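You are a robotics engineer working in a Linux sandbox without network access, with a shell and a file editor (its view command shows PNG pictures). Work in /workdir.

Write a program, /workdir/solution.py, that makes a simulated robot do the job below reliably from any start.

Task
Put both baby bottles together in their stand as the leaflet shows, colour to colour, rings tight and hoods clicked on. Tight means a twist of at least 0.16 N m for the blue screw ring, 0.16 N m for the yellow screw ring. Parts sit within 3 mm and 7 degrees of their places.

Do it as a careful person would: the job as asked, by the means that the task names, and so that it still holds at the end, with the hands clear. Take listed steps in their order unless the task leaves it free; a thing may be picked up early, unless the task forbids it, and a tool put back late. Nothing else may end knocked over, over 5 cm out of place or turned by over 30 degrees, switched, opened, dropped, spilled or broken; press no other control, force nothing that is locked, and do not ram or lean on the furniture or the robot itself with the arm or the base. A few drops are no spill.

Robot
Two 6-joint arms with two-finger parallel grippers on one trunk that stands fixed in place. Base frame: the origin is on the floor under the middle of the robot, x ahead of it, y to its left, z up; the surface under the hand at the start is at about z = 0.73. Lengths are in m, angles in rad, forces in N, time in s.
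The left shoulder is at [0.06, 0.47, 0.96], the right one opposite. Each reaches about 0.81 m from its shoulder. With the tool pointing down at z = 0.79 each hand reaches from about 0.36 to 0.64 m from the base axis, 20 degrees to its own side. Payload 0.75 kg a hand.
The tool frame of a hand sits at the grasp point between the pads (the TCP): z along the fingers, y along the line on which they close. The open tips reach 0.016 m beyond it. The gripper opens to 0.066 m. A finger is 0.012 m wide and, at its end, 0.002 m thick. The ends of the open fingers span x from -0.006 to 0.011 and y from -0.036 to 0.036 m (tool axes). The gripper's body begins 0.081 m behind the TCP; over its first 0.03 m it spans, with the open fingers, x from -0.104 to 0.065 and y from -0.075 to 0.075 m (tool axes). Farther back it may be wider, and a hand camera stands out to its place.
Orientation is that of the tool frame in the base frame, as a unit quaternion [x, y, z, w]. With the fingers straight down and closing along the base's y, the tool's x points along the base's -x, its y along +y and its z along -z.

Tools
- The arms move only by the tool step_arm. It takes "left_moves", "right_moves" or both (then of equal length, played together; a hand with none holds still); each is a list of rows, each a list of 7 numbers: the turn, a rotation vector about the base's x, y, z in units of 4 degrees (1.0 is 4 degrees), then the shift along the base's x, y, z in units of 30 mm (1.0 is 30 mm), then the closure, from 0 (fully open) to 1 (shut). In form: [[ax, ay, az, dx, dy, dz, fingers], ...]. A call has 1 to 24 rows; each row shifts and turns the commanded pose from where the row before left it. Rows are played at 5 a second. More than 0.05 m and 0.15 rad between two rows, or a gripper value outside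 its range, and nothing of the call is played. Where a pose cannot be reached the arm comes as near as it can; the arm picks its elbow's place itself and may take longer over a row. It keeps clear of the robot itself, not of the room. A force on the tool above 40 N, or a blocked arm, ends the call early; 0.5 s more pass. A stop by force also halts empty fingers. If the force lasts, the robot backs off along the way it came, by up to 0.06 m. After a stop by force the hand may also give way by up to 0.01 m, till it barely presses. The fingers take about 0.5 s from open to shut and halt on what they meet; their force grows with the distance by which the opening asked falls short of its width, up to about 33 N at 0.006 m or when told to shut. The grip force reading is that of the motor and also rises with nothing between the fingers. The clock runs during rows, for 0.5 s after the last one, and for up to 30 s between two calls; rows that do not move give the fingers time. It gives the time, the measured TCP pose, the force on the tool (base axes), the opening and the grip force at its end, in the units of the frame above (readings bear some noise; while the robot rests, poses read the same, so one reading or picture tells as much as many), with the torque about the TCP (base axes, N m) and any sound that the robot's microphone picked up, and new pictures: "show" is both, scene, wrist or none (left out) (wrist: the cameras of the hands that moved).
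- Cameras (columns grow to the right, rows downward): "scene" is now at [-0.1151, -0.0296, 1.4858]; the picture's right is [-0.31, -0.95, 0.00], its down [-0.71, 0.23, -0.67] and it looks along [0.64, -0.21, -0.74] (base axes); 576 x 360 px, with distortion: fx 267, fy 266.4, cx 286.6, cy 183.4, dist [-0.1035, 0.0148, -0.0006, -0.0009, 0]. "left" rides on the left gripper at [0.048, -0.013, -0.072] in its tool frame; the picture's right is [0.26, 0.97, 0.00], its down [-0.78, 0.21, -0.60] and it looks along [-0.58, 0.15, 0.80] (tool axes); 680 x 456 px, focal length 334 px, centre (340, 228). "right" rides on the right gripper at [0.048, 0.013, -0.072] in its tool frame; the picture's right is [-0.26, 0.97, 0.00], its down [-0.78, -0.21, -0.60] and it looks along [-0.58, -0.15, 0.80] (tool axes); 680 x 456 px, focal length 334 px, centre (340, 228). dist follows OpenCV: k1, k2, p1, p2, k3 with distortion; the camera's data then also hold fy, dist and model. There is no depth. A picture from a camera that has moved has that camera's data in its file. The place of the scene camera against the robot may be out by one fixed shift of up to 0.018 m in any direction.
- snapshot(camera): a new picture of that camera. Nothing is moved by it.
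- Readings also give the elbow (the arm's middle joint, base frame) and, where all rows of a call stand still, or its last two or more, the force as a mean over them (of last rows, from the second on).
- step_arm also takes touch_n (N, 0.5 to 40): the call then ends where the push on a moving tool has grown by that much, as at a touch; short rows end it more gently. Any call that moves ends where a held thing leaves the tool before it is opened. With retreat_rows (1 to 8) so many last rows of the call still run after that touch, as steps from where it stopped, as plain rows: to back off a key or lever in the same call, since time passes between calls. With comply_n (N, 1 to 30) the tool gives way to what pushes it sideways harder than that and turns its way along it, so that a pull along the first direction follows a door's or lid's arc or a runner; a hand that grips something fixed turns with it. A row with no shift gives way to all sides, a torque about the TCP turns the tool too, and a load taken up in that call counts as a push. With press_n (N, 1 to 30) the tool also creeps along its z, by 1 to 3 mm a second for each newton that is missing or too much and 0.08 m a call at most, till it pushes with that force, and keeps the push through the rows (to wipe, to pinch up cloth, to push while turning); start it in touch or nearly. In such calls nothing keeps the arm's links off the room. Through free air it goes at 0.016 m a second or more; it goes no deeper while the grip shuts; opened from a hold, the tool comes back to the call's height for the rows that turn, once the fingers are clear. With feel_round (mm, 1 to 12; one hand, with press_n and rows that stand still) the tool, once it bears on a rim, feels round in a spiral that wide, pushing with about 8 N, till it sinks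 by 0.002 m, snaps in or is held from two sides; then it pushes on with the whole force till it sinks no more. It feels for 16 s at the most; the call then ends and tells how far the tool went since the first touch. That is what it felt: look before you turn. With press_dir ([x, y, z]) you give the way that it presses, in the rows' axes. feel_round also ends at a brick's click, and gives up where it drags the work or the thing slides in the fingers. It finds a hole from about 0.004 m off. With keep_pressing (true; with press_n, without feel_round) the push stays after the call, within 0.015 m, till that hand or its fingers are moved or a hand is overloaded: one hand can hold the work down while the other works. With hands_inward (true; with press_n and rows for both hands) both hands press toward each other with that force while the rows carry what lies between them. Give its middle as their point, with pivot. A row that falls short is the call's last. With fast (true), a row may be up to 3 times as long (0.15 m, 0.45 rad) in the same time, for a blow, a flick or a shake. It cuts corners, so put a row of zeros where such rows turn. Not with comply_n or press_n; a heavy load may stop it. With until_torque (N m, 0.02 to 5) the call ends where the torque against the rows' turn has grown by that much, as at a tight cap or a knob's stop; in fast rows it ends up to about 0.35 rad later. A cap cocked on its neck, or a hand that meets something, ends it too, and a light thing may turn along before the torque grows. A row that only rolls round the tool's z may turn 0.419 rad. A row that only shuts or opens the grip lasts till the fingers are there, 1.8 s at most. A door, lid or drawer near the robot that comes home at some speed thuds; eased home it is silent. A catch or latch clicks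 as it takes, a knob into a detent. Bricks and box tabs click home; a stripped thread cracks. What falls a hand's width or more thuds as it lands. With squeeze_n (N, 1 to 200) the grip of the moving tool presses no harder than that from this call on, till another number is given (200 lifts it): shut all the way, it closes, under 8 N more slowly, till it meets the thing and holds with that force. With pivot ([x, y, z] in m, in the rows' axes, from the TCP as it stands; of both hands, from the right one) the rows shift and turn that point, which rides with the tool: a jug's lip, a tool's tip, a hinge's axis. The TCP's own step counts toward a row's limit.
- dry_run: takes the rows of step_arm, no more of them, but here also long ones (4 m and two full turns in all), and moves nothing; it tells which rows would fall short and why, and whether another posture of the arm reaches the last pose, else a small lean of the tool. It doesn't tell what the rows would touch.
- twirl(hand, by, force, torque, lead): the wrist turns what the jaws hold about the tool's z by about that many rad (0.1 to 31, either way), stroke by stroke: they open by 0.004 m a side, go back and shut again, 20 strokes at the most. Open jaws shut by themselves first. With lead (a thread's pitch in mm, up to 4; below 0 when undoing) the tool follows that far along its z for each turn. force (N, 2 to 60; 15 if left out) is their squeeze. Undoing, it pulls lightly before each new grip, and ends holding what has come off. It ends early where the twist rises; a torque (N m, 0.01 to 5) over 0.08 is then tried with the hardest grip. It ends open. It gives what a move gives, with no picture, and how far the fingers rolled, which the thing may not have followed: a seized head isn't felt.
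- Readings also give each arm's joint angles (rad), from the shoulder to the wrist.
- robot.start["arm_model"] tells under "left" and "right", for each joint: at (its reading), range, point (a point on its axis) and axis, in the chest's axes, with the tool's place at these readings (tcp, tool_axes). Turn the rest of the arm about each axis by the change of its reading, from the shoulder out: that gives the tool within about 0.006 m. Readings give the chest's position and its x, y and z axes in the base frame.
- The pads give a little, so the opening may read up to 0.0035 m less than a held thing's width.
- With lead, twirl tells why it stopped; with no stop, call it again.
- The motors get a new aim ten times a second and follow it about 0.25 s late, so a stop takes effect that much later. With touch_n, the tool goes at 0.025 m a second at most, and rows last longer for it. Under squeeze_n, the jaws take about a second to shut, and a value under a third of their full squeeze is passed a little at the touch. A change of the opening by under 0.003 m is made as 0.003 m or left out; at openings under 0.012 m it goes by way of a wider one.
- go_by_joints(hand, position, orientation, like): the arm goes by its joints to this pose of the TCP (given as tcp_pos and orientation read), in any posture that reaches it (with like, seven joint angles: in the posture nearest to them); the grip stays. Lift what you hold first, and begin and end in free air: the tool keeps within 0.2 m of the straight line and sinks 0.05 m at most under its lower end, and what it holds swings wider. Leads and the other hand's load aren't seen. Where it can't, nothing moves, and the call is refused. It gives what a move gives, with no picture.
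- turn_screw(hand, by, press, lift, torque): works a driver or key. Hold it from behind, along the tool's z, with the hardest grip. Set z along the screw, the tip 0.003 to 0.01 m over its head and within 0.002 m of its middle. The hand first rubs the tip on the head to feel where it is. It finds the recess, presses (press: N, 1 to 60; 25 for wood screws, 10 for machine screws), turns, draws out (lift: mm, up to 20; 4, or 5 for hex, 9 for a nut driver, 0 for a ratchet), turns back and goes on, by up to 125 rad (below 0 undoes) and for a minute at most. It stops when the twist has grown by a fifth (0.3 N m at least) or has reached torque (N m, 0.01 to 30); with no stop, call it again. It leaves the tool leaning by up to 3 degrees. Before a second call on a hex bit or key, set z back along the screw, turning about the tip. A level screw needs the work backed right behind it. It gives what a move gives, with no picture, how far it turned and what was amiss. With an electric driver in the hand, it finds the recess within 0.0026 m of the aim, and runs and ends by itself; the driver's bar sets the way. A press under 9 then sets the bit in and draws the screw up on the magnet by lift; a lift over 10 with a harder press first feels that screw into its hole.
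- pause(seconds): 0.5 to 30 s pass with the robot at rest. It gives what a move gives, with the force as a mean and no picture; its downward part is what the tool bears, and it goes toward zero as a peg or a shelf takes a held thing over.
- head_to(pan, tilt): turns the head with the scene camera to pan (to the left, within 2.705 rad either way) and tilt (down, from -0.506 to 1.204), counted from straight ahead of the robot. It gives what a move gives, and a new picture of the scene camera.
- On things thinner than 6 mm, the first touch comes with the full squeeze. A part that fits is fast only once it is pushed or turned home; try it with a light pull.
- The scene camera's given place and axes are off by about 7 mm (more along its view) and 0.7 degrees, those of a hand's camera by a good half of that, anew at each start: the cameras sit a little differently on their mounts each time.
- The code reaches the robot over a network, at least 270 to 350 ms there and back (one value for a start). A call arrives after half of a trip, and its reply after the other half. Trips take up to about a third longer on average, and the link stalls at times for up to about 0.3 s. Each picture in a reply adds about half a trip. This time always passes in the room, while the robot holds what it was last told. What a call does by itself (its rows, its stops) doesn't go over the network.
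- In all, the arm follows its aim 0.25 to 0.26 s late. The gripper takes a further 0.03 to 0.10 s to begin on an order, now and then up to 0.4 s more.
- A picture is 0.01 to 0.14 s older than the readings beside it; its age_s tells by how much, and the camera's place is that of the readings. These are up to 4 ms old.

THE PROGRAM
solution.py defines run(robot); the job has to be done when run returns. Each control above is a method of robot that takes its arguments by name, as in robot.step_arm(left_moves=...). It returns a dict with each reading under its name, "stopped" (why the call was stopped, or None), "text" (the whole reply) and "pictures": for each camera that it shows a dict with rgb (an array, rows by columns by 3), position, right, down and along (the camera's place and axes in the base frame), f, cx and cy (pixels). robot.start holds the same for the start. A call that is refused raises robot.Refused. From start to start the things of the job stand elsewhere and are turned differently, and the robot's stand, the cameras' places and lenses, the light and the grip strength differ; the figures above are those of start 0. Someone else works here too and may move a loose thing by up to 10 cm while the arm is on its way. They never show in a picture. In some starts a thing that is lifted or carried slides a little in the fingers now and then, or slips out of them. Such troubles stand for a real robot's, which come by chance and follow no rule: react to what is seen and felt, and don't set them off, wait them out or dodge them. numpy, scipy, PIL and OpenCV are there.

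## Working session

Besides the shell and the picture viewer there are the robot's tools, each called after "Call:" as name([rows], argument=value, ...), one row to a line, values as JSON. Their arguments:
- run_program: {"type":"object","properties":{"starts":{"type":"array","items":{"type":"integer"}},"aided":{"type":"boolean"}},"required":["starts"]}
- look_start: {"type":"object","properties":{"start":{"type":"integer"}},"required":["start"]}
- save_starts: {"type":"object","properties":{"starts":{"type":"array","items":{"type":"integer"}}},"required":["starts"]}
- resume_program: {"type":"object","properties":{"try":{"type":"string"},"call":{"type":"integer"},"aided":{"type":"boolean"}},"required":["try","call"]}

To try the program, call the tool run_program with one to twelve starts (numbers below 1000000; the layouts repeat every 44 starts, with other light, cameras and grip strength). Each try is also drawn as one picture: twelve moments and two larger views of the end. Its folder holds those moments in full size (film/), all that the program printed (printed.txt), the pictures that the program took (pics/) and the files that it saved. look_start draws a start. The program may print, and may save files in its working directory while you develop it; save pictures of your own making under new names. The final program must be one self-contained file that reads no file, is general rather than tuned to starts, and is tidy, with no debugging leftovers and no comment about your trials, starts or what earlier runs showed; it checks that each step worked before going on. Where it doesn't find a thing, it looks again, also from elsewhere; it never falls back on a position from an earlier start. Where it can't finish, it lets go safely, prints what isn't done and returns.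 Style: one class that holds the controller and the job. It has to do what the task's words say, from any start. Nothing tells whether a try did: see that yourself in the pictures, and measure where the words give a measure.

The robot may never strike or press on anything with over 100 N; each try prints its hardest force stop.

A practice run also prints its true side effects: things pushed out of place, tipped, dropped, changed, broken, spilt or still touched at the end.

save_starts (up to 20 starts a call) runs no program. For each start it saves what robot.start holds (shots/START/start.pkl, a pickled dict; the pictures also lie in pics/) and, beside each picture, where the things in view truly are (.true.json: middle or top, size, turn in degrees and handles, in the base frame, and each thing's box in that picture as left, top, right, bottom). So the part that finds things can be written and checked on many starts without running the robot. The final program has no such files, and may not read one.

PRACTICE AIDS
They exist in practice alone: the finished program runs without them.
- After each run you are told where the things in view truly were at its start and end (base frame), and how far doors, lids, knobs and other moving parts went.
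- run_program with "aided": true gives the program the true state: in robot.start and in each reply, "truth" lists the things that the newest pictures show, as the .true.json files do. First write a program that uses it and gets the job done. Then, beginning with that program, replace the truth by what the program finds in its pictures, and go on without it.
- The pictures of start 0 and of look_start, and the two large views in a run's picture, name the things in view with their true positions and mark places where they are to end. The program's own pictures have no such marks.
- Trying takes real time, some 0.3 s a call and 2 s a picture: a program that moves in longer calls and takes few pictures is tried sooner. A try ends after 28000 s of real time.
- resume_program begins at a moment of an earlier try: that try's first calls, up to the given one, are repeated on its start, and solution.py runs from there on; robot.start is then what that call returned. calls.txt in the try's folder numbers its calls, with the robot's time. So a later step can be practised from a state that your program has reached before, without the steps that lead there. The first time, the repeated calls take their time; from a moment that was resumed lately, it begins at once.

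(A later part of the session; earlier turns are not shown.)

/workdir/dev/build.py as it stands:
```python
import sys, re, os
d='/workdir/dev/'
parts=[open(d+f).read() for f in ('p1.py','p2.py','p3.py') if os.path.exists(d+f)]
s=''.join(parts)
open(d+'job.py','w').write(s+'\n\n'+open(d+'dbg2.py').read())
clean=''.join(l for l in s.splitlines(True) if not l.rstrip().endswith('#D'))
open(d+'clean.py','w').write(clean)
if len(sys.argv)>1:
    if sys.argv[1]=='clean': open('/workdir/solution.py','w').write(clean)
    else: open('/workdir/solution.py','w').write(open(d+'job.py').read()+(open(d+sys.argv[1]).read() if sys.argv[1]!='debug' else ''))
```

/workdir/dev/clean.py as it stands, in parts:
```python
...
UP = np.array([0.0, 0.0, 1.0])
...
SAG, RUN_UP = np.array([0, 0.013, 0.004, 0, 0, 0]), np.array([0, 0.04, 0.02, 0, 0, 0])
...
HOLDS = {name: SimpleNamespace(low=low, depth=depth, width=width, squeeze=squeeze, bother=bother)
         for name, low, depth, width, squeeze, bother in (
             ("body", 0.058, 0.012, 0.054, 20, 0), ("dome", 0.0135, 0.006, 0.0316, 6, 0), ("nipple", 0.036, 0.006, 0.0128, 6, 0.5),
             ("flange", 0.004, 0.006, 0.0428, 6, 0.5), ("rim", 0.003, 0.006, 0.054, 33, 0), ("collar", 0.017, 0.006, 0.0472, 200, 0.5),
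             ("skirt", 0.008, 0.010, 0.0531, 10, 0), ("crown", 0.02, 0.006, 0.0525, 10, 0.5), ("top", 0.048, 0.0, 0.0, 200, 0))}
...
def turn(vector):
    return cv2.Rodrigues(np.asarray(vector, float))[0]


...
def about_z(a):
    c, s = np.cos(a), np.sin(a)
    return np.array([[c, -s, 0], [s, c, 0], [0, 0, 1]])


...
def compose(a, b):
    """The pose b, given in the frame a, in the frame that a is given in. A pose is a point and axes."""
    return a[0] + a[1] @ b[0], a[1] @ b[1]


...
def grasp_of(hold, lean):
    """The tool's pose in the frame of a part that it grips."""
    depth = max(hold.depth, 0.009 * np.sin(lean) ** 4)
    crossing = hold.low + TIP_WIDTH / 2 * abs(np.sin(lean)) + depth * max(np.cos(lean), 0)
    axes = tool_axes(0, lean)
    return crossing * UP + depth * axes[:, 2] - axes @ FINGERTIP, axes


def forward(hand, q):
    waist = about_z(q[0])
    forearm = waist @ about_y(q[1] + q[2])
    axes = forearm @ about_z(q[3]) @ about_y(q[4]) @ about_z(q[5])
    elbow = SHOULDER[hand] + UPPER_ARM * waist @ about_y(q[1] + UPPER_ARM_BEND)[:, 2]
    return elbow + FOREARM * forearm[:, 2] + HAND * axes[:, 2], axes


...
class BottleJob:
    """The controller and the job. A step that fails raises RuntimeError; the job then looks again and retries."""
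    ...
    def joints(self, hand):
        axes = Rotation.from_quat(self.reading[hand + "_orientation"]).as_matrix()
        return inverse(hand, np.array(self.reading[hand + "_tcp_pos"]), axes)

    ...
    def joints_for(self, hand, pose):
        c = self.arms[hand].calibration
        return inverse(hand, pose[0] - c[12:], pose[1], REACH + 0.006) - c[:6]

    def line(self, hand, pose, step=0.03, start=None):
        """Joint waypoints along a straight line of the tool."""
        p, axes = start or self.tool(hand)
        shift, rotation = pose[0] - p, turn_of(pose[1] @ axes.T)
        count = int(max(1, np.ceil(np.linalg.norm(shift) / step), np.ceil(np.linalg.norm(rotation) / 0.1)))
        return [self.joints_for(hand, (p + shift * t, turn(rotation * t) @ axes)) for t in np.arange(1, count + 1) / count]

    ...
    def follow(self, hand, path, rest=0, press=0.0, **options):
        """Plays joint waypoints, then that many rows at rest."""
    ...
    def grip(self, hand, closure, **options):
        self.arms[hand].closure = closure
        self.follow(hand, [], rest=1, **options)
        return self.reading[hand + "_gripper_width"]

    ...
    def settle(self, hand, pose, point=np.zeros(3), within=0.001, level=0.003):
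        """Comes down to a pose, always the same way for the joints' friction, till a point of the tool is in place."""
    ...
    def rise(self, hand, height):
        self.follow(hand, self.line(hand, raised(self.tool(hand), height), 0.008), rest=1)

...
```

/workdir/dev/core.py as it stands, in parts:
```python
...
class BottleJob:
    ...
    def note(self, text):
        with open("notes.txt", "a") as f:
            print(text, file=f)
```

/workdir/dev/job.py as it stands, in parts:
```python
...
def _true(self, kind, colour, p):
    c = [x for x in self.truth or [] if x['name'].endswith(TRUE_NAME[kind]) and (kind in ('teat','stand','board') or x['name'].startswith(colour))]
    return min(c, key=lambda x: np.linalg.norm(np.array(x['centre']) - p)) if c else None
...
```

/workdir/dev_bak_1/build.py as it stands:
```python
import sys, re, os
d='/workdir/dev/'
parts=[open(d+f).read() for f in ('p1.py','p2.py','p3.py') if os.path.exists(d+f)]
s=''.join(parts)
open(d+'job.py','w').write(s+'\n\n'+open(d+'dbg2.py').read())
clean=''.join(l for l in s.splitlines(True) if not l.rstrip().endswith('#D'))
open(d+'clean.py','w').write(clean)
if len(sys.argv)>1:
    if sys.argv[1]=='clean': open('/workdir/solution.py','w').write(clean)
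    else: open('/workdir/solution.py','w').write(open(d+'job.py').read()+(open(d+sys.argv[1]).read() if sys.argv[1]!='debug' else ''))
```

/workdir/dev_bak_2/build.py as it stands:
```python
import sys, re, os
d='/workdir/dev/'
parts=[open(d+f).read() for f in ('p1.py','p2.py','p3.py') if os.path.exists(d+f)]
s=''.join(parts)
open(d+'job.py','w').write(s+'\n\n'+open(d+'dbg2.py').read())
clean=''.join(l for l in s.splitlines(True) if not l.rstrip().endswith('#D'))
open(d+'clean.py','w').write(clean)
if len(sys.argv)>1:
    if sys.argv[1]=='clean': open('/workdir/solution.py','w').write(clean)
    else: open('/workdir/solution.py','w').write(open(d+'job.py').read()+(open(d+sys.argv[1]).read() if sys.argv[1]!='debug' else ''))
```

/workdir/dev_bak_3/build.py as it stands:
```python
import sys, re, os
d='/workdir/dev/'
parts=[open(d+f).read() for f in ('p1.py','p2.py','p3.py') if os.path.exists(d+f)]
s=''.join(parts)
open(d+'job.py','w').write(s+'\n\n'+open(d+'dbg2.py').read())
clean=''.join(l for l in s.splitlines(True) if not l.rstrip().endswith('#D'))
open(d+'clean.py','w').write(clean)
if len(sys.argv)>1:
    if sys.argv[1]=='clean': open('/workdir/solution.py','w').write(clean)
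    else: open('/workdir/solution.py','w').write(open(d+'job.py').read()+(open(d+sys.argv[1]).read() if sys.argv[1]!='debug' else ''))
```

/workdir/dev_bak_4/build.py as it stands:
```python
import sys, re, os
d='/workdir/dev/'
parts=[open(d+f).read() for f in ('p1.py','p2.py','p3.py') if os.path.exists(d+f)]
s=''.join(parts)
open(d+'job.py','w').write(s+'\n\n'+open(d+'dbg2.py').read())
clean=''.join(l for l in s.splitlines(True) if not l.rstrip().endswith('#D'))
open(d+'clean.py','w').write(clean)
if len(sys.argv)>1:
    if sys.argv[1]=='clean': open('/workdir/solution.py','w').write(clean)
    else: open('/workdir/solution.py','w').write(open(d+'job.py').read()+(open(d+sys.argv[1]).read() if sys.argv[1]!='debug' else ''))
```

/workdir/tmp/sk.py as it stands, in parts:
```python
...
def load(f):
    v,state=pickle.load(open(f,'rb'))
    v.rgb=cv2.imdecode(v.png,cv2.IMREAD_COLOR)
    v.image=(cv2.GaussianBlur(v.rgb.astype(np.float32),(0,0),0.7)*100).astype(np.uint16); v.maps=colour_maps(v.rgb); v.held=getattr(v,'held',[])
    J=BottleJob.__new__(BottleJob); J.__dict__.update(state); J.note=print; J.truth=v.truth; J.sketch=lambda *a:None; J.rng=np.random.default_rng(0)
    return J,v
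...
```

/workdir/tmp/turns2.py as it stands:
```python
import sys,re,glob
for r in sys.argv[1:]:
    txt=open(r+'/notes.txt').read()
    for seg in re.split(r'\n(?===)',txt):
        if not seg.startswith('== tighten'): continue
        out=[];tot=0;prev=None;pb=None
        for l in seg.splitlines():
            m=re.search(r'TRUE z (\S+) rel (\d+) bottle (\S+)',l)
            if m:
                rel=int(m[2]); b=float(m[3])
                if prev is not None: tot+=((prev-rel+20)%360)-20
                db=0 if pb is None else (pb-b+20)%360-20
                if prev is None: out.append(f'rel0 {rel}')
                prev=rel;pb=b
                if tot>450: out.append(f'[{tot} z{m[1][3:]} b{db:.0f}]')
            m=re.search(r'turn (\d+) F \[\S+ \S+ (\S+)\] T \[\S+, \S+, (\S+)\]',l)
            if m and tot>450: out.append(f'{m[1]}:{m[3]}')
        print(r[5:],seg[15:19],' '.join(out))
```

```bash
cd /workdir; python3 tmp/turns2.py runs/037_* runs/038_* runs/045_* | cut -c1-420; grep fine runs/046_start28/notes.txt | cut -c1-120
```

```text
037_start0 blue rel0 133 [595 z5 b2] 10:0.11 3:0.13 3:0.11 3:0.05 3:0.12 3:0.11 3:0.15 2:0.13 [793 z49 b4] 4:0.03 3:0.13 3:0.14 3:0.18 3:0.37 3:0.38 [861 z49 b48]
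037_start0 yell rel0 338 [599 z5 b2] 19:0.11 3:0.12 3:0.14 3:0.11 2:0.14 [800 z49 b3] 4:-0.03 3:0.11 3:0.22 3:0.25 3:0.38 [868 z49 b25]
037_start20 blue rel0 358 [458 z51 b2] 24:0.11 [612 z5 b1] 7:0.08 3:0.09 3:0.06 3:0.08 3:0.07 3:0.13 2:0.1 [766 z49 b6] 4:-0.02 3:0.06 3:0.12 3:0.13 3:0.3 3:0.32 [838 z49 b46]
037_start20 yell rel0 218 [597 z5 b2] 17:0.08 3:0.01 3:0.02 3:0.03 3:0.03 1:0.08 [795 z49 b2] 4:-0.07 3:0.13 3:0.09 3:0.16 3:0.32 3:0.33 [863 z49 b46]
037_start41 blue rel0 191 [598 z5 b1] 14:0.07 3:0.11 3:0.06 3:0.09 3:0.13 3:0.11 1:0.15 [794 z49 b2] 4:-0.1 3:0.13 3:0.18 3:0.26 3:0.33 [859 z49 b25]
037_start41 yell rel0 117 [601 z5 b0] 14:0.07 3:0.08 3:0.03 3:0.06 3:0.1 3:0.08 1:0.05 [799 z49 b2] 4:0.03 3:0.18 3:0.13 3:0.32 3:0.29 [860 z49 b36]
037_start7 blue rel0 189 [547 z5 b-4] 12:0.13 3:0.11 3:0.14 3:0.12 1:0.18 [684 z49 b-1] 4:-0.01 3:0.1 3:0.14 3:0.13 3:0.11 3:0.17 3:0.16 [820 z49 b2] 4:-0.06 3:0.18 3:0.23 3:0.4 3:0.43 [867 z49 b45]
037_start7 yell rel0 240 [597 z5 b2] 19:0.09 3:0.08 3:0.14 3:0.09 2:0.11 [795 z49 b6] 4:-0.08 3:0.16 3:0.17 3:0.24 3:0.37 [866 z49 b23] [866 z49 b0] 2:0.07 2:0.07 2:0.07 [866 z49 b0] 5:0.31 3:0.38 3:0.38 [867 z49 b50]
038_start21 blue rel0 355 [547 z5 b1] 16:0.14 3:0.11 3:0.12 [686 z49 b1] 4:-0.03 3:0.34 3:0.37 [720 z49 b12]
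038_start27 blue rel0 315 [549 z5 b1] 4:-0.14 3:0.12 3:0.12 3:0.12 3:0.15 3:0.13 3:0.14 [689 z49 b0] 4:-0.07 3:0.11 3:0.14 3:0.13 3:0.15 3:0.23 3:0.2 [824 z49 b4] 4:-0.06 3:0.21 3:0.42 3:0.38 [867 z49 b27]
038_start27 yell rel0 71 [601 z5 b1] 13:0.12 3:0.11 3:0.13 3:0.09 3:0.09 3:0.1 2:0.13 [799 z49 b3] 4:-0.05 3:0.12 3:0.15 3:0.22 3:0.34 [864 z49 b31]
038_start34 blue rel0 209 [598 z5 b2] 19:0.08 3:0.1 3:0.1 3:0.11 2:0.13 [798 z49 b2] 4:-0.03 3:0.17 3:0.2 3:0.23 3:0.37 3:0.37 [869 z49 b47]
038_start34 yell rel0 278 [598 z5 b2] 18:0.11 3:0.11 3:0.14 3:0.14 3:0.19 [798 z49 b2] 4:-0.1 3:0.16 3:0.16 3:0.24 3:0.36 3:0.41 [868 z49 b46]
038_start38 blue rel0 352 [456 z51 b4] [487 z51 b4] 10:0.15 [533 z51 b1] 4:-0.21 3:0.14 3:0.2 [581 z5 b-3] 4:-0.11 3:0.11 3:0.2 [627 z5 b0] 4:-0.24 3:0.11 3:0.14 [674 z49 b-3] 4:-0.04 3:0.09 3:0.2 [723 z49 b-4] 4:-0.13 3:0.37 3:0.4 [723 z49 b44]
038_start38 yell rel0 122 [488 z51 b2] 20:0.09 [610 z5 b0] 6:0.15 3:0.14 3:0.14 3:0.14 3:0.14 2:0.15 [733 z49 b1] 4:0.06 3:0.39 3:0.38 [733 z49 b36]
038_start42 blue rel0 35 [603 z5 b4] 10:0.14 3:0.11 3:0.09 3:0.06 3:0.09 3:0.12 3:0.12 2:0.11 [801 z49 b3] 4:-0.08 3:0.14 3:0.21 3:0.28 3:0.4 [865 z49 b28]
038_start42 yell rel0 101 [599 z5 b5] 16:0.05 3:0.11 3:0.09 3:0.08 3:0.13 2:0.11 [798 z49 b0] 4:-0.03 3:0.13 3:0.17 3:0.32 3:0.3 3:0.25 3:0.3 3:0.34 [863 z49 b98]
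038_start9 blue rel0 292 [457 z51 b0] 16:0.2 [546 z5 b-5] 13:0.1 3:0.18 [636 z5 b-2] 4:-0.11 3:0.08 3:0.08 3:0.12 3:0.18 [727 z49 b-1] 4:-0.01 3:0.1 3:0.09 3:0.12 3:0.17 [817 z49 b0] 4:-0.14 3:0.2 3:0.21 3:0.33 3:0.35 [861 z49 b46]
038_start9 yell rel0 53 [541 z5 b1] 18:0.1 [649 z5 b0] 6:0.07 3:0.03 3:0.21 3:0.36 3:0.31 [725 z49 b30]
045_start21 blue rel0 167 [458 z51 b0] 24:0.11 [611 z5 b2] 9:0.1 3:0.15 3:0.14 3:0.17 3:0.12 3:0.13 [765 z49 b2] 4:0.0 3:0.2 3:0.18 3:0.25 3:0.44 [837 z49 b22]
045_start21 yell rel0 241 [602 z5 b4] 19:0.07 3:0.13 3:0.14 3:0.18 2:0.18 [803 z49 b2] 4:-0.09 3:0.19 3:0.19 3:0.33 3:0.35 [868 z49 b27]
045_start28 blue rel0 36 [456 z51 b0] 16:0.14 [546 z5 b1] 13:0.13 3:0.17 [638 z5 b0] 4:-0.09 3:0.09 3:0.11 3:0.13 3:0.13 [730 z49 b0] 4:-0.02 3:0.3 3:0.36 [745 z49 b32]
045_start28 yell rel0 250 [596 z5 b2] 15:0.12 3:0.11 3:0.35 3:0.43 [713 z49 b39]
045_start38 blue rel0 22 [486 z51 b1] 12:0.14 [547 z5 b0] 12:0.11 [610 z5 b1] 4:-0.06 3:0.17 3:0.14 2:0.15 [674 z49 b5] 4:-0.01 3:0.11 3:0.15 2:0.12 [738 z49 b1] 4:0.04 3:0.14 3:0.1 2:0.15 [802 z49 b0] 4:-0.04 3:0.17 3:0.18 2:0.3 [862 z49 b2] 4:-0.19 3:0.44 3:0.45 [870 z49 b38]
045_start38 yell rel0 60 [595 z5 b1] 14:0.17 3:0.14 3:0.15 3:0.38 3:0.42 [716 z49 b50]
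045_start9 blue rel0 298 [540 z5 b1] 15:0.11 3:0.12 [646 z5 b1] 4:-0.1 3:0.1 3:0.05 3:0.09 3:0.32 2:0.45 [724 z49 b29]
045_start9 yell rel0 66 [534 z51 b-3] 18:0.14 [641 z5 b2] 18:0.02 [750 z49 b1] 17:0.35 1:0.38 [823 z49 b37] 4:0.0 3:0.4 3:0.37 [823 z49 b45]
  fine 9 q6 -31 Fz 27.8 Tz 0.13 z 880.4 TRUE z 0.849 rel 304 bottle -71.0 [0.45,
  fine 10 q6 -24 Fz 28.8 Tz 0.13 z 880.3 TRUE z 0.849 rel 297 bottle -72.0 [0.45,
  fine 11 q6 -16 Fz 30.1 Tz 0.1 z 880.2 TRUE z 0.849 rel 289 bottle -72.0 [0.45,
  fine 12 q6 -8 Fz 31.4 Tz 0.11 z 880.2 TRUE z 0.849 rel 282 bottle -72.0 [0.45,
  fine 13 q6 -0 Fz 28.6 Tz 0.16 z 880.1 TRUE z 0.849 rel 275 bottle -73.0 [0.45,
  fine 14 q6 7 Fz 29.9 Tz 0.15 z 880.0 TRUE z 0.849 rel 267 bottle -73.0 [0.45,
  fine 15 q6 15 Fz 31.6 Tz 0.11 z 879.7 TRUE z 0.849 rel 259 bottle -73.0 [0.45,
  fine 16 q6 23 Fz 31.2 Tz 0.12 z 879.7 TRUE z 0.849 rel 252 bottle -73.0 [0.45,
  fine 17 q6 31 Fz 32.4 Tz 0.15 z 879.8 TRUE z 0.848 rel 245 bottle -74.0 [0.45,
  fine 18 q6 39 Fz 31.9 Tz 0.12 z 879.7 TRUE z 0.848 rel 237 bottle -74.0 [0.45,
  fine 19 q6 46 Fz 32.3 Tz 0.1 z 879.6 TRUE z 0.848 rel 230 bottle -74.0 [0.45,
  fine 20 q6 54 Fz 34.3 Tz 0.15 z 879.8 TRUE z 0.848 rel 222 bottle -74.0 [0.45,
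  fine 21 q6 61 Fz 35.9 Tz 0.13 z 879.8 TRUE z 0.848 rel 215 bottle -75.0 [0.45,
  fine 22 q6 69 Fz 35.0 Tz 0.14 z 879.6 TRUE z 0.848 rel 207 bottle -75.0 [0.45,
  fine 23 q6 77 Fz 33.8 Tz 0.11 z 879.6 TRUE z 0.848 rel 200 bottle -75.0 [0.45,
  fine 24 q6 84 Fz 31.1 Tz 0.16 z 879.5 TRUE z 0.848 rel 192 bottle -75.0 [0.45,
  fine 25 q6 92 Fz 33.7 Tz 0.13 z 879.4 TRUE z 0.848 rel 184 bottle -75.0 [0.45,
  fine 26 q6 100 Fz 34.2 Tz 0.18 z 879.5 TRUE z 0.848 rel 177 bottle -76.0 [0.45,
  fine 1 q6 -93 Fz 31.0 Tz 0.16 z 879.2 TRUE z 0.848 rel 168 bottle -76.0 [0.451
  fine 2 q6 -85 Fz 29.5 Tz 0.18 z 879.2 TRUE z 0.848 rel 160 bottle -76.0 [0.451
  fine 3 q6 -77 Fz 28.6 Tz 0.2 z 879.2 TRUE z 0.848 rel 154 bottle -77.0 [0.451
  fine 4 q6 -69 Fz 29.3 Tz 0.18 z 879.3 TRUE z 0.848 rel 146 bottle -77.0 [0.451
  fine 5 q6 -62 Fz 31.5 Tz 0.24 z 879.2 TRUE z 0.848 rel 140 bottle -78.0 [0.45,
  fine 6 q6 -54 Fz 29.7 Tz 0.19 z 879.1 TRUE z 0.848 rel 132 bottle -78.0 [0.45,
  fine 7 q6 -46 Fz 30.3 Tz 0.24 z 879.0 TRUE z 0.848 rel 125 bottle -79.0 [0.45,
  fine 8 q6 -39 Fz 28.8 Tz 0.25 z 878.7 TRUE z 0.848 rel 117 bottle -79.0 [0.45,
  fine 9 q6 -31 Fz 31.1 Tz 0.27 z 878.6 TRUE z 0.848 rel 111 bottle -80.0 [0.45,
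  fine 10 q6 -24 Fz 29.3 Tz 0.39 z 878.7 TRUE z 0.848 rel 108 bottle -85.0 [0.45,
  fine 11 q6 -16 Fz 33.0 Tz 0.4 z 878.7 TRUE z 0.848 rel 108 bottle -93.0 [0.449
  fine 12 q6 -8 Fz 33.4 Tz 0.34 z 878.8 TRUE z 0.848 rel 107 bottle -99.0 [0.449
  fine 11 q6 -14 Fz 31.4 Tz -0.31 z 878.8 TRUE z 0.848 rel 107 bottle -94.0 [0.45,
  fine 10 q6 -22 Fz 30.9 Tz -0.36 z 878.8 TRUE z 0.848 rel 107 bottle -86.0 [0.45,
  fine 9 q6 -29 Fz 33.2 Tz -0.26 z 878.7 TRUE z 0.848 rel 108 bottle -79.0 [0.451
  fine 8 q6 -37 Fz 34.7 Tz -0.26 z 878.8 TRUE z 0.848 rel 115 bottle -79.0 [0.451
  fine 7 q6 -45 Fz 34.4 Tz -0.18 z 878.8 TRUE z 0.848 rel 122 bottle -78.0 [0.451
  fine 6 q6 -53 Fz 36.7 Tz -0.22 z 879.0 TRUE z 0.848 rel 130 bottle -78.0 [0.451
  fine 5 q6 -61 Fz 35.9 Tz -0.2 z 879.0 TRUE z 0.848 rel 137 bottle -77.0 [0.451
  fine 4 q6 -68 Fz 34.7 Tz -0.21 z 878.9 TRUE z 0.848 rel 145 bottle -77.0 [0.451
  fine 3 q6 -76 Fz 35.4 Tz -0.16 z 878.9 TRUE z 0.848 rel 151 bottle -76.0 [0.451
  fine 2 q6 -84 Fz 32.2 Tz -0.15 z 879.2 TRUE z 0.848 rel 159 bottle -76.0 [0.451
  fine 1 q6 -91 Fz 35.7 Tz -0.2 z 879.3 TRUE z 0.848 rel 167 bottle -76.0 [0.451
  fine 0 q6 -99 Fz 32.1 Tz -0.19 z 879.2 TRUE z 0.848 rel 174 bottle -75.0 [0.451
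  fine 1 q6 -93 Fz 31.8 Tz 0.18 z 879.1 TRUE z 0.848 rel 167 bottle -75.0 [0.451
  fine 2 q6 -85 Fz 32.9 Tz 0.14 z 879.1 TRUE z 0.848 rel 161 bottle -76.0 [0.451
  fine 3 q6 -78 Fz 31.6 Tz 0.19 z 879.0 TRUE z 0.848 rel 153 bottle -76.0 [0.451
  fine 4 q6 -70 Fz 28.9 Tz 0.17 z 879.1 TRUE z 0.848 rel 145 bottle -76.0 [0.451
  fine 5 q6 -62 Fz 28.2 Tz 0.21 z 879.1 TRUE z 0.848 rel 138 bottle -77.0 [0.451
  fine 6 q6 -54 Fz 28.3 Tz 0.19 z 878.9 TRUE z 0.848 rel 131 bottle -77.0 [0.451
  fine 7 q6 -46 Fz 29.0 Tz 0.24 z 878.9 TRUE z 0.848 rel 124 bottle -78.0 [0.45,
  fine 8 q6 -39 Fz 30.1 Tz 0.25 z 879.1 TRUE z 0.848 rel 116 bottle -78.0 [0.45,
  fine 9 q6 -31 Fz 30.3 Tz 0.36 z 879.1 TRUE z 0.848 rel 110 bottle -79.0 [0.45,
  fine 10 q6 -24 Fz 28.3 Tz 0.39 z 878.8 TRUE z 0.848 rel 109 bottle -86.0 [0.449
  fine 11 q6 -16 Fz 28.9 Tz 0.37 z 878.7 TRUE z 0.848 rel 108 bottle -93.0 [0.449
  fine 12 q6 -8 Fz 31.3 Tz 0.4 z 879.0 TRUE z 0.848 rel 108 bottle -101.0 [0.44
  fine 13 q6 -0 Fz 34.9 Tz 0.39 z 878.9 TRUE z 0.848 rel 106 bottle -106.0 [0.44
  fine 14 q6 7 Fz 34.7 Tz 0.46 z 878.9 TRUE z 0.848 rel 105 bottle -113.0 [0.44
  fine 15 q6 15 Fz 32.9 Tz 0.37 z 878.9 TRUE z 0.847 rel 105 bottle -121.0 [0.44
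  fine 16 q6 22 Fz 32.1 Tz 0.42 z 878.9 TRUE z 0.848 rel 105 bottle -128.0 [0.44
  fine 17 q6 30 Fz 34.7 Tz 0.4 z 878.7 TRUE z 0.847 rel 105 bottle -136.0 [0.44
  fine 18 q6 38 Fz 31.6 Tz 0.39 z 878.8 TRUE z 0.847 rel 105 bottle -144.0 [0.44
  fine 19 q6 46 Fz 32.3 Tz 0.41 z 878.9 TRUE z 0.847 rel 105 bottle -152.0 [0.44
  fine 20 q6 53 Fz 33.8 Tz 0.42 z 878.9 TRUE z 0.847 rel 105 bottle -159.0 [0.44
  fine 21 q6 61 Fz 33.8 Tz 0.49 z 878.8 TRUE z 0.847 rel 105 bottle -167.0 [0.44
  fine 22 q6 69 Fz 30.1 Tz 0.4 z 878.9 TRUE z 0.847 rel 105 bottle -175.0 [0.44
  fine 23 q6 76 Fz 35.1 Tz 0.46 z 878.8 TRUE z 0.847 rel 105 bottle 178.0 [0.449
  fine 24 q6 84 Fz 34.0 Tz 0.47 z 878.7 TRUE z 0.847 rel 105 bottle 170.0 [0.45,
  fine 25 q6 92 Fz 33.5 Tz 0.44 z 878.6 TRUE z 0.847 rel 105 bottle 162.0 [0.45,
  fine 26 q6 100 Fz 34.6 Tz 0.49 z 878.7 TRUE z 0.847 rel 105 bottle 154.0 [0.45,
```

```bash
cd /workdir; cat > dev/r_h4.py <<'E'
def run(robot):
    J = BottleJob(robot); J.__dict__.update(pickle.load(open('/workdir/runs/045_start28/dbg/cp_359.pkl', "rb")))
    J.__dict__.update(pickle.load(open(sorted(__import__('glob').glob('/workdir/runs/049_start28/dbg/0*_stand.pkl'))[-1], "rb"))[1])
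    st=J.stacks['blue']; hand='right'; g=grasp_of(HOLDS['collar'],.4); foot=st.p
    def P(s,h,d=(0,0),t=(0,0)):
        R=turn([t[0],t[1],0]); c=foot+(h+.019)*UP
        return compose((c+np.r_[d,0]/1000-R@UP*.019,R@about_z(s)),g)
    def go(s,press,d=(0,0),t=(0,0),show=False):
        J.follow(hand,[J.joints_for(hand,P(s,.1005,d,t))],press=press,**({'show':'wrist'} if show else {}))
        r=J.reading
        if show:
            J.truth=r['truth']; R=_true(J,'ring','blue',0); te=_true(J,'teat','tan',foot+.13*UP)
            J.note(f"{s:.2f} P{press} F {r[hand+'_ft_force']} T {r[hand+'_ft_torque']} {J.true_ring('blue')[5:62]} {R and (R['centre'],R['tilt'])} {te and (te['centre'],te['yaw'],te['tilt'])}")
        return r[hand+'_ft_torque'][2]
    J.arms[hand].aim=forward(hand,J.joints(hand)-SAG); J.rise(hand,.03)
    J.settle(hand,P(.8,.1005),within=.0012,level=.0016); J.note(str(J.grip(hand,1.0,squeeze_n=200)))
    s=.8
    for d,t,press in [((0,0),(0,0),0),((6,0),(0,0),0),((-6,0),(0,0),0),((0,6),(0,0),0),((0,-6),(0,0),0),((0,0),(.06,0),0),((0,0),(-.06,0),0),((0,0),(0,.06),0),((0,0),(0,-.06),0),((0,0),(0,0),-12),((0,0),(0,0),30)]:
        J.note(f'-- {d} {t} {press}')
        while s<1.25:
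            s+=.1; go(s,0)
        n=0; out=[]
        while n<1 and s>.3:
            s-=.05; T=go(s,press,d,t); n+=T>.55; out.append(f'{s:.2f}:{T}')
        J.note(' '.join(out)); go(s,press,d,t,True)
E
python3 dev/build.py r_h4.py
```

```text
(no output)
```

Call:
resume_program(try="049_start28", call=389, aided=true)

```text
start 28: the program crashed; ended at 1190 s after 199 calls; force stops 1, the hardest at 41 N; side effects: blue bottle is still touched; blue ring is still touched; picture: runs/051_start28/film.png
truly, at the start (base frame, m): blue baby bottle middle [0.569, -0.078, 0.796], turned -90.0 degrees; bottle teat middle [0.355, -0.289, 0.764], turned -146.0 degrees; yellow baby bottle middle [0.527, -0.262, 0.796], turned -79.0 degrees; bottle teat middle [0.54, 0.027, 0.764], turned 41.0 degrees; blue screw ring middle [0.349, -0.18, 0.75], turned -97.0 degrees; blue bottle hood middle [0.334, -0.072, 0.764], turned -134.0 degrees; yellow screw ring middle [0.323, 0.158, 0.75], turned -160.0 degrees; yellow bottle hood middle [0.502, -0.36, 0.76], turned 83.0 degrees; bottle stand middle [0.45, -0.065, 0.759], turned -90.0 degrees; green draining board middle [0.42, -0.065, 0.735], turned -90.0 degrees
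truly, at the end (base frame, m): blue baby bottle middle [0.447, -0.008, 0.805], turned -91.0 degrees; bottle teat middle [0.449, -0.117, 0.878], turned -131.0 degrees; yellow baby bottle middle [0.449, -0.117, 0.804], turned -65.0 degrees; bottle teat middle [0.446, -0.011, 0.879], turned -19.0 degrees; blue screw ring middle [0.447, -0.01, 0.86], turned -43.0 degrees; blue bottle hood middle [0.334, -0.072, 0.764], turned -134.0 degrees; yellow screw ring middle [0.323, 0.158, 0.75], turned -160.0 degrees; yellow bottle hood middle [0.502, -0.361, 0.76], turned 83.0 degrees; bottle stand middle [0.448, -0.062, 0.759], turned -90.0 degrees; green draining board middle [0.42, -0.065, 0.735], turned -90.0 degrees; bottle leaflet middle [0.731, -0.159, 0.863], turned -85.0 degrees
Traceback (most recent call last):
  File "solution.py", line 1591, in run
    s-=.05; T=go(s,press,d,t); n+=T>.55; out.append(f'{s:.2f}:{T}')
              ~~^^^^^^^^^^^^^
  File "solution.py", line 1576, in go
    J.follow(hand,[J.joints_for(hand,P(s,.1005,d,t))],press=press,**({'show':'wrist'} if show else {}))
    ~~~~~~~~^^^^^^^^^^^^^^^^^^^^^^^^^^^^^^^^^^^^^^^^^^^^^^^^^^^^^^^^^^^^^^^^^^^^^^^^^^^^^^^^^^^^^^^^^^^
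  File "solution.py", line 610, in follow
    raise RuntimeError(f"the {hand} arm stopped short: {self.reading['stopped'] or 'out of reach'}")
RuntimeError: the right arm stopped short: stopped in row 1 (right hand): the force on the tool passed its limit at 41 N (the readings are from after the stop); the commanded pose is now the measured one
```

```bash
cd /workdir; cut -c1-250 runs/051_start28/notes.txt
```

```text
      settle 0 miss [ -2.2  -2.8 -21.4] 0.036
      settle 1 miss [-0.3 -0.4 -0.6] 0.006
0.0463
-- (0, 0) (0, 0) 0
1.25:0.14 1.20:0.1 1.15:0.15 1.10:0.33 1.05:0.37 1.00:0.15 0.95:0.09 0.90:0.11 0.85:0.12 0.80:0.11 0.75:0.68
0.75 P0 F [-1.6, -1.3, 3.0] T [0.22, 0.0, 0.59] z 0.849 rel 22 bottle -90.0 [0.449, -0.007, 0.804] stand  ([0.449, -0.007, 0.86], 0) ([0.449, -0.007, 0.879], -18.0, 0)
-- (6, 0) (0, 0) 0
1.20:0.08 1.15:0.08 1.10:0.14 1.05:0.42 1.00:0.11 0.95:0.1 0.90:0.12 0.85:0.13 0.80:0.13 0.75:0.65
0.75 P0 F [-3.1, -0.7, 3.6] T [0.28, 0.1, 0.63] z 0.849 rel 22 bottle -90.0 [0.452, -0.005, 0.804] stand  ([0.452, -0.005, 0.859], 0) ([0.451, -0.005, 0.879], -18.0, 0)
-- (-6, 0) (0, 0) 0
1.30:0.11 1.25:0.14 1.20:0.12 1.15:0.15 1.10:0.1 1.05:0.37 1.00:0.13 0.95:0.12 0.90:0.11 0.85:0.04 0.80:0.08 0.75:0.5 0.70:0.86
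0.70 P0 F [0.9, 0.8, 2.9] T [0.2, -0.04, 0.72] z 0.849 rel 22 bottle -91.0 [0.446, -0.009, 0.804] stand  ([0.446, -0.009, 0.86], 1) ([0.445, -0.009, 0.879], -19.0, 1)
-- (0, 6) (0, 0) 0
1.25:0.07 1.20:0.09 1.15:0.1 1.10:0.1 1.05:0.37 1.00:0.35 0.95:0.15 0.90:0.09 0.85:0.14 0.80:0.1 0.75:0.11 0.70:0.84
0.70 P0 F [-0.1, 0.2, 4.0] T [0.11, 0.17, 0.8] z 0.849 rel 23 bottle -91.0 [0.451, -0.005, 0.804] stand  ([0.45, -0.005, 0.859], 0) ([0.45, -0.005, 0.879], -18.0, 0)
-- (0, -6) (0, 0) 0
1.25:0.14 1.20:0.13 1.15:0.11 1.10:0.09 1.05:0.1 1.00:0.37 0.95:0.08 0.90:0.12 0.85:0.09 0.80:0.06 0.75:0.11 0.70:0.79
0.70 P0 F [2.4, 4.6, 3.6] T [0.32, 0.09, 0.68] z 0.849 rel 23 bottle -91.0 [0.447, -0.009, 0.804] stand  ([0.446, -0.01, 0.86], 1) ([0.446, -0.01, 0.879], -18.0, 1)
-- (0, 0) (0.06, 0) 0
1.25:0.03 1.20:0.15 1.15:0.15 1.10:0.11 1.05:0.12 1.00:0.41 0.95:0.14 0.90:0.14 0.85:0.14 0.80:0.09 0.75:0.1 0.70:0.71
0.70 P0 F [-2.4, -0.5, 1.6] T [0.02, -0.28, 0.66] z 0.848 rel 23 bottle -91.0 [0.448, -0.008, 0.805] stand  ([0.448, -0.009, 0.86], 2) ([0.448, -0.01, 0.879], -18.0, 2)
-- (0, 0) (-0.06, 0) 0
1.25:0.07 1.20:0.11 1.15:0.07 1.10:0.12 1.05:0.37 1.00:0.39 0.95:0.09 0.90:0.12 0.85:0.08 0.80:0.05 0.75:0.37 0.70:0.85
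0.70 P0 F [-0.6, -0.3, 3.1] T [0.37, 0.26, 0.85] z 0.849 rel 23 bottle -91.0 [0.448, -0.007, 0.804] stand  ([0.447, -0.007, 0.86], 1) ([0.447, -0.008, 0.879], -19.0, 1)
-- (0, 0) (0, 0.06) 0
1.25:0.12 1.20:0.09 1.15:0.15 1.10:0.12 1.05:0.33 1.00:0.4 0.95:0.12 0.90:0.1 0.85:0.07 0.80:0.15 0.75:0.09 0.70:0.87
0.70 P0 F [-3.4, -1.0, 2.8] T [0.22, -0.14, 0.75] z 0.849 rel 22 bottle -91.0 [0.447, -0.008, 0.804] stand  ([0.447, -0.009, 0.86], 1) ([0.447, -0.009, 0.879], -19.0, 1)
-- (0, 0) (0, -0.06) 0
1.25:0.09 1.20:0.08 1.15:0.09 1.10:0.31 1.05:0.21 1.00:0.32 0.95:0.12 0.90:0.09 0.85:0.11 0.80:0.11 0.75:0.09 0.70:0.76
0.70 P0 F [-0.1, 0.1, 2.8] T [0.27, 0.17, 0.73] z 0.849 rel 22 bottle -91.0 [0.447, -0.008, 0.804] stand  ([0.446, -0.008, 0.86], 0) ([0.446, -0.008, 0.879], -19.0, 0)
-- (0, 0) (0, 0) -12
1.25:0.09 1.20:0.15 1.15:0.13 1.10:0.11 1.05:0.37 1.00:0.42 0.95:0.09 0.90:0.08 0.85:0.11 0.80:0.11 0.75:0.1 0.70:0.83
0.70 P-12 F [3.9, 5.4, -5.0] T [0.15, 0.07, 0.77] z 0.853 rel 22 bottle -90.0 [0.453, -0.005, 0.808] stand  ([0.453, -0.005, 0.864], 1) ([0.452, -0.006, 0.883], -18.0, 1)
-- (0, 0) (0, 0) 30
   ! t=1190.1 call 558 stopped in row 1 (right hand): the force on the tool passed its limit at 41 N (the readings are from after the stop); the commanded pose is now the measured one []
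```

```bash
cd /workdir; python3 tmp/turns3.py runs/045_* | cut -c1-330; grep -n "on seat" runs/045_*/notes.txt runs/037_*/notes.txt runs/038_*/notes.txt | awk 'NR%1==0' | grep "z 0.85[34]" | cut -c1-170
```

```text
045_start21 blue 0:r65/55-76t0,T78t0y39 611:r60/50-71t0,T78t0y42 765:r59/49-70t0,T78t0y42 837:r59/49-70t0,T78t0y41
045_start21 yell 0:r65/55-76t0,T78t0y266 602:r60/50-71t0,T78t0y266 803:r59/49-70t0,T78t0y264 868:r59/49-70t0,T78t0y264
045_start28 blue 0:r65/55-76t0,T78t0y70 638:r60/50-71t0,T78t0y73 730:r59/49-70t0,T78t0y74 745:r59/49-70t0,T78t0y73
045_start28 yell 0:r65/55-76t0,T78t0y293 596:r61/50-71t0,T78t0y293 713:r60/49-70t0,T78t0y293
045_start38 blue 0:r65/55-76t0,T78t0y326 610:r60/50-71t0,T78t0y324 674:r60/49-70t0,T78t0y324 738:r59/49-70t0,T78t0y325 802:r59/49-70t0,T78t0y324 862:r59/49-70t0,T78t0y323 870:r59/49-70t0,T78t0y323
045_start38 yell 0:r65/55-76t0,T78t0y216 595:r61/50-71t0,T78t0y216 716:r60/49-70t0,T78t0y216
045_start9 blue 0:r65/55-76t0,T78t0y90 646:r60/50-71t0,T78t0y92 724:r59/49-70t0,T78t0y92
045_start9 yell 0:r65/55-76t0,T78t0y173 641:r60/50-71t0,T78t0y152 750:r59/49-70t0,T78t0y152 823:r59/49-70t0,T78t0y151
runs/045_start21/notes.txt:144:   on seat 1.00 [ 1.9 -1.3  1.6] tilt 0.006 TRUE d [1. 0.] z 0.854 tilt 0 mine z 0.8555
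runs/045_start21/notes.txt:180:   on seat 0.99 [-0.  0.  2.] tilt 0.008 TRUE d [0. 1.] z 0.854 tilt 0 mine z 0.8555
runs/045_start28/notes.txt:166:   on seat 0.93 [0.1 0.2 1.2] tilt 0.005 TRUE d [0. 0.] z 0.854 tilt 0 mine z 0.8552
runs/045_start28/notes.txt:202:   on seat 0.91 [ 2.3 -0.4  2. ] tilt 0.001 TRUE d [0. 0.] z 0.854 tilt 0 mine z 0.8557
runs/045_start38/notes.txt:188:   on seat 0.99 [ 0.7 -0.2  1.1] tilt 0.006 TRUE d [1. 0.] z 0.854 tilt 0 mine z 0.8554
runs/045_start38/notes.txt:236:   on seat 0.99 [-0.  -0.7  2.4] tilt 0.005 TRUE d [0. 0.] z 0.854 tilt 0 mine z 0.8561
runs/045_start9/notes.txt:156:   on seat 0.98 [-0.1  1.   1.1] tilt 0.009 TRUE d [1. 0.] z 0.854 tilt 0 mine z 0.8548
runs/045_start9/notes.txt:262:   on seat 0.97 [1.5 0.5 1.3] tilt 0.011 TRUE d [1. 0.] z 0.854 tilt 0 mine z 0.8547
runs/037_start0/notes.txt:144:   on seat 0.91 [1.  0.7 4.6] tilt 0.133 TRUE d [-1. -1.] z 0.853 tilt 8 mine z 0.8583
runs/037_start0/notes.txt:146:   on seat 0.96 [0.8 1.  4.4] tilt 0.137 TRUE d [-1. -1.] z 0.853 tilt 8 mine z 0.8576
runs/037_start0/notes.txt:182:   on seat 0.92 [0.6 0.2 1.8] tilt 0.004 TRUE d [0. 1.] z 0.854 tilt 0 mine z 0.8556
runs/037_start0/notes.txt:254:   on seat 0.89 [ 1.7 -0.2  2.5] tilt 0.003 TRUE d [-1.  0.] z 0.854 tilt 0 mine z 0.8558
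runs/037_start20/notes.txt:157:   on seat 0.95 [ 1.4 -1.7  1.2] tilt 0.008 TRUE d [1. 0.] z 0.854 tilt 0 mine z 0.8553
runs/037_start20/notes.txt:193:   on seat 0.96 [1.1 2.1 1.7] tilt 0.009 TRUE d [1. 1.] z 0.854 tilt 0 mine z 0.8553
runs/037_start41/notes.txt:217:   on seat 1.00 [0.  0.  0.9] tilt 0.002 TRUE d [1. 0.] z 0.854 tilt 0 mine z 0.8544
runs/037_start41/notes.txt:253:   on seat 0.99 [-0.3 -0.8  1. ] tilt 0.002 TRUE d [0. 0.] z 0.854 tilt 0 mine z 0.8545
runs/037_start7/notes.txt:168:   on seat 0.98 [-0.4 -0.3  1.6] tilt 0.008 TRUE d [ 0. -1.] z 0.854 tilt 0 mine z 0.8552
runs/037_start7/notes.txt:203:   on seat 0.99 [-0.3  0.6  1.6] tilt 0.008 TRUE d [0. 1.] z 0.854 tilt 0 mine z 0.8552
runs/038_start21/notes.txt:142:   on seat 0.97 [ 0.1 -1.3  1.7] tilt 0.011 TRUE d [ 0. -1.] z 0.854 tilt 0 mine z 0.8554
runs/038_start21/notes.txt:180:   on seat 0.99 [-0.8 -0.6  1.4] tilt 0.004 TRUE d [0. 0.] z 0.854 tilt 0 mine z 0.8548
runs/038_start27/notes.txt:154:   on seat 0.97 [0.3 0.2 1.3] tilt 0.006 TRUE d [0. 0.] z 0.854 tilt 0 mine z 0.8548
runs/038_start27/notes.txt:190:   on seat 0.98 [ 0.1 -0.2  1.4] tilt 0.001 TRUE d [1. 0.] z 0.854 tilt 0 mine z 0.8553
runs/038_start34/notes.txt:180:   on seat 0.94 [ 0.4 -0.5  0.7] tilt 0.010 TRUE d [1. 0.] z 0.854 tilt 0 mine z 0.8549
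runs/038_start34/notes.txt:217:   on seat 0.89 [3.2 0.1 2.5] tilt 0.011 TRUE d [0. 0.] z 0.854 tilt 0 mine z 0.8560
runs/038_start34/notes.txt:219:   on seat 0.94 [ 0.4 -0.2  0.4] tilt 0.011 TRUE d [0. 0.] z 0.854 tilt 0 mine z 0.8548
runs/038_start38/notes.txt:203:   on seat 0.99 [ 0.6 -0.4  1.2] tilt 0.005 TRUE d [1. 0.] z 0.854 tilt 0 mine z 0.8554
runs/038_start38/notes.txt:239:   on seat 0.98 [ 0.1 -0.6  1.9] tilt 0.010 TRUE d [0. 0.] z 0.854 tilt 0 mine z 0.8554
runs/038_start42/notes.txt:165:   on seat 0.94 [-0.  -0.5  0.9] tilt 0.006 TRUE d [ 0. -1.] z 0.854 tilt 0 mine z 0.8551
runs/038_start42/notes.txt:203:   on seat 0.92 [3.  0.4 2. ] tilt 0.011 TRUE d [1. 0.] z 0.854 tilt 0 mine z 0.8557
runs/038_start42/notes.txt:205:   on seat 0.87 [1.3 0.9 1.1] tilt 0.002 TRUE d [1. 0.] z 0.854 tilt 0 mine z 0.8549
runs/038_start9/notes.txt:224:   on seat 0.98 [-0.2  0.2  1.1] tilt 0.008 TRUE d [1. 0.] z 0.854 tilt 0 mine z 0.8545
runs/038_start9/notes.txt:276:   on seat 0.95 [-0.   0.7  1.6] tilt 0.008 TRUE d [0. 0.] z 0.854 tilt 0 mine z 0.8548
```

```bash
cd /workdir; cat > dev/r_h5.py <<'E'
def run(robot):
    J = BottleJob(robot); J.__dict__.update(pickle.load(open('/workdir/runs/045_start28/dbg/cp_359.pkl', "rb")))
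    J.__dict__.update(pickle.load(open(sorted(__import__('glob').glob('/workdir/runs/049_start28/dbg/0*_stand.pkl'))[-1], "rb"))[1])
    st=J.stacks['blue']; hand='right'; g=grasp_of(HOLDS['collar'],.4); foot=st.p
    P=lambda s,h:compose((foot+h*UP,about_z(s)),g)
    def look(tag):
        J.follow(hand,[],rest=1,show='wrist'); r=J.reading
        J.truth=r['truth']; R=_true(J,'ring','blue',0); te=_true(J,'teat','tan',foot+.13*UP)
        J.note(f"{tag} T {r[hand+'_ft_torque'][2]} {J.true_ring('blue')[5:62]} {R and (R['centre'],R['tilt'])} {te and (te['centre'],te['yaw'],te['tilt'])}")
    def regrip(s,h):
        J.grip(hand,0.0); J.rise(hand,.02); J.follow(hand,J.line(hand,P(s,h+.024)))
        J.settle(hand,P(s,h),within=.0012,level=.0016); J.note(f'grip {J.grip(hand,1.0,squeeze_n=200)}')
    def turnto(s0,s1,h,step):
        out=[]; S=np.linspace(s0,s1,1+int(round(abs(s1-s0)/step)))[1:]
        for s in S:
            J.follow(hand,[J.joints_for(hand,P(s,h+(s-s0)*.003/2/np.pi))]); T=J.reading[hand+'_ft_torque'][2]; out.append(f'{s:.2f}:{T}')
            if T>.55: break
        J.note(' '.join(out)); look(f'{s:.2f}')
        return h+(s-s0)*.003/2/np.pi, T>.55
    J.arms[hand].aim=forward(hand,J.joints(hand)-SAG); J.arms[hand].closure=0.0
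    h=.1005
    for n in (2,4):
        for i in range(n):
            regrip(.3,h); h,_=turnto(.3,1.6,h,.26)
        for i in range(n+3):
            regrip(1.6,h); h,stop=turnto(1.6,.3,h,.26 if i<n-1 else .065)
            if stop: break
E
python3 dev/build.py r_h5.py
```

```text
(no output)
```

Call:
resume_program(try="049_start28", call=389, aided=true)

```text
start 28: the program ran to its end; ended at 1323 s after 201 calls; force stops 0; side effects: blue bottle is still touched; blue ring is still touched; picture: runs/052_start28/film.png
truly, at the start (base frame, m): blue baby bottle middle [0.569, -0.078, 0.796], turned -90.0 degrees; bottle teat middle [0.355, -0.289, 0.764], turned -146.0 degrees; yellow baby bottle middle [0.527, -0.262, 0.796], turned -79.0 degrees; bottle teat middle [0.54, 0.027, 0.764], turned 41.0 degrees; blue screw ring middle [0.349, -0.18, 0.75], turned -97.0 degrees; blue bottle hood middle [0.334, -0.072, 0.764], turned -134.0 degrees; yellow screw ring middle [0.323, 0.158, 0.75], turned -160.0 degrees; yellow bottle hood middle [0.502, -0.36, 0.76], turned 83.0 degrees; bottle stand middle [0.45, -0.065, 0.759], turned -90.0 degrees; green draining board middle [0.42, -0.065, 0.735], turned -90.0 degrees
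truly, at the end (base frame, m): blue baby bottle middle [0.45, -0.005, 0.804], turned -90.0 degrees; bottle teat middle [0.451, -0.116, 0.878], turned -131.0 degrees; yellow baby bottle middle [0.451, -0.116, 0.804], turned -64.0 degrees; bottle teat middle [0.45, -0.006, 0.878], turned -19.0 degrees; blue screw ring middle [0.45, -0.006, 0.859], turned -114.0 degrees; blue bottle hood middle [0.334, -0.072, 0.764], turned -134.0 degrees; yellow screw ring middle [0.323, 0.158, 0.75], turned -160.0 degrees; yellow bottle hood middle [0.502, -0.36, 0.76], turned 83.0 degrees; bottle stand middle [0.45, -0.06, 0.759], turned -90.0 degrees; green draining board middle [0.42, -0.065, 0.735], turned -90.0 degrees; bottle leaflet middle [0.731, -0.159, 0.863], turned -85.0 degrees
```

```bash
cd /workdir; grep -v settle runs/052_start28/notes.txt | cut -c1-250
```

```text
grip 0.0466
0.56:-0.31 0.82:-0.11 1.08:-0.11 1.34:-0.14 1.60:-0.14
1.60 T -0.12 z 0.849 rel 95 bottle -90.0 [0.448, -0.008, 0.804] stand  ([0.448, -0.008, 0.86], 1) ([0.447, -0.008, 0.879], -18.0, 1)
grip 0.0467
0.56:-0.14 0.82:-0.09 1.08:-0.11 1.34:-0.15 1.60:-0.13
1.60 T -0.1 z 0.85 rel 169 bottle -90.0 [0.448, -0.007, 0.804] stand  ([0.448, -0.008, 0.861], 1) ([0.448, -0.008, 0.879], -18.0, 1)
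grip 0.0468
1.34:0.12 1.08:0.11 0.82:0.12 0.56:0.11 0.30:0.12
0.30 T 0.11 z 0.849 rel 95 bottle -90.0 [0.448, -0.007, 0.804] stand  ([0.449, -0.007, 0.86], 0) ([0.448, -0.008, 0.879], -18.0, 0)
grip 0.0463
1.54:0.16 1.47:0.12 1.41:0.15 1.34:0.15 1.28:0.14 1.21:0.15 1.15:0.13 1.08:0.08 1.02:0.12 0.95:0.12 0.89:0.11 0.82:0.13 0.76:0.11 0.69:0.11 0.62:0.13 0.56:0.13 0.50:0.13 0.43:0.13 0.36:0.13 0.30:0.15
0.30 T 0.12 z 0.849 rel 21 bottle -90.0 [0.449, -0.007, 0.804] stand  ([0.449, -0.007, 0.86], 0) ([0.448, -0.007, 0.879], -18.0, 0)
grip 0.0462
1.54:0.17 1.47:0.15 1.41:0.14 1.34:0.17 1.28:0.13 1.21:0.15 1.15:0.13 1.08:0.1 1.02:0.14 0.95:0.11 0.89:0.09 0.82:0.13 0.76:0.15 0.69:0.32 0.62:0.42 0.56:0.74
0.56 T 0.55 z 0.848 rel 327 bottle -91.0 [0.449, -0.006, 0.804] stand ([0.449, -0.006, 0.859], 0) ([0.449, -0.006, 0.878], -19.0, 0)
grip 0.0466
0.56:-0.15 0.82:-0.1 1.08:-0.14 1.34:-0.14 1.60:-0.16
1.60 T -0.17 z 0.849 rel 41 bottle -91.0 [0.448, -0.008, 0.804] stand  ([0.448, -0.008, 0.86], 0) ([0.447, -0.008, 0.878], -19.0, 0)
grip 0.0462
0.56:-0.14 0.82:-0.14 1.08:-0.12 1.34:-0.12 1.60:-0.11
1.60 T -0.1 z 0.849 rel 114 bottle -91.0 [0.446, -0.008, 0.804] stand ([0.447, -0.009, 0.86], 1) ([0.447, -0.01, 0.879], -19.0, 1)
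grip 0.0464
0.56:-0.09 0.82:-0.09 1.08:-0.13 1.34:-0.09 1.60:-0.14
1.60 T -0.14 z 0.85 rel 186 bottle -90.0 [0.447, -0.008, 0.805] stand  ([0.448, -0.009, 0.861], 2) ([0.447, -0.01, 0.879], -19.0, 1)
grip 0.0468
0.56:-0.12 0.82:-0.11 1.08:-0.12 1.34:-0.14 1.60:-0.11
1.60 T -0.13 z 0.85 rel 260 bottle -90.0 [0.447, -0.008, 0.805] stand  ([0.448, -0.01, 0.862], 2) ([0.448, -0.011, 0.879], -19.0, 2)
grip 0.0468
1.34:0.15 1.08:0.1 0.82:0.06 0.56:0.09 0.30:0.08
0.30 T 0.1 z 0.851 rel 186 bottle -90.0 [0.449, -0.006, 0.805] stand ([0.449, -0.007, 0.861], 0) ([0.448, -0.007, 0.879], -19.0, 0)
grip 0.0463
1.34:0.16 1.08:0.12 0.82:0.06 0.56:0.11 0.30:0.14
0.30 T 0.1 z 0.85 rel 111 bottle -90.0 [0.449, -0.007, 0.804] stand  ([0.449, -0.007, 0.861], 0) ([0.449, -0.007, 0.879], -18.0, 0)
grip 0.0462
1.34:0.14 1.08:0.14 0.82:0.05 0.56:0.12 0.30:0.11
0.30 T 0.14 z 0.849 rel 38 bottle -90.0 [0.449, -0.006, 0.804] stand  ([0.45, -0.006, 0.86], 1) ([0.449, -0.007, 0.879], -18.0, 1)
grip 0.0466
1.54:0.12 1.47:0.14 1.41:0.16 1.34:0.13 1.28:0.11 1.21:0.13 1.15:0.13 1.08:0.11 1.02:0.1 0.95:0.09 0.89:0.1 0.82:0.15 0.76:0.15 0.69:0.13 0.62:0.45 0.56:0.33 0.50:0.55 0.43:0.5 0.36:0.61
0.36 T 0.56 z 0.848 rel 336 bottle -90.0 [0.45, -0.005, 0.804] stand  ([0.45, -0.006, 0.859], 0) ([0.45, -0.006, 0.878], -19.0, 0)
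```

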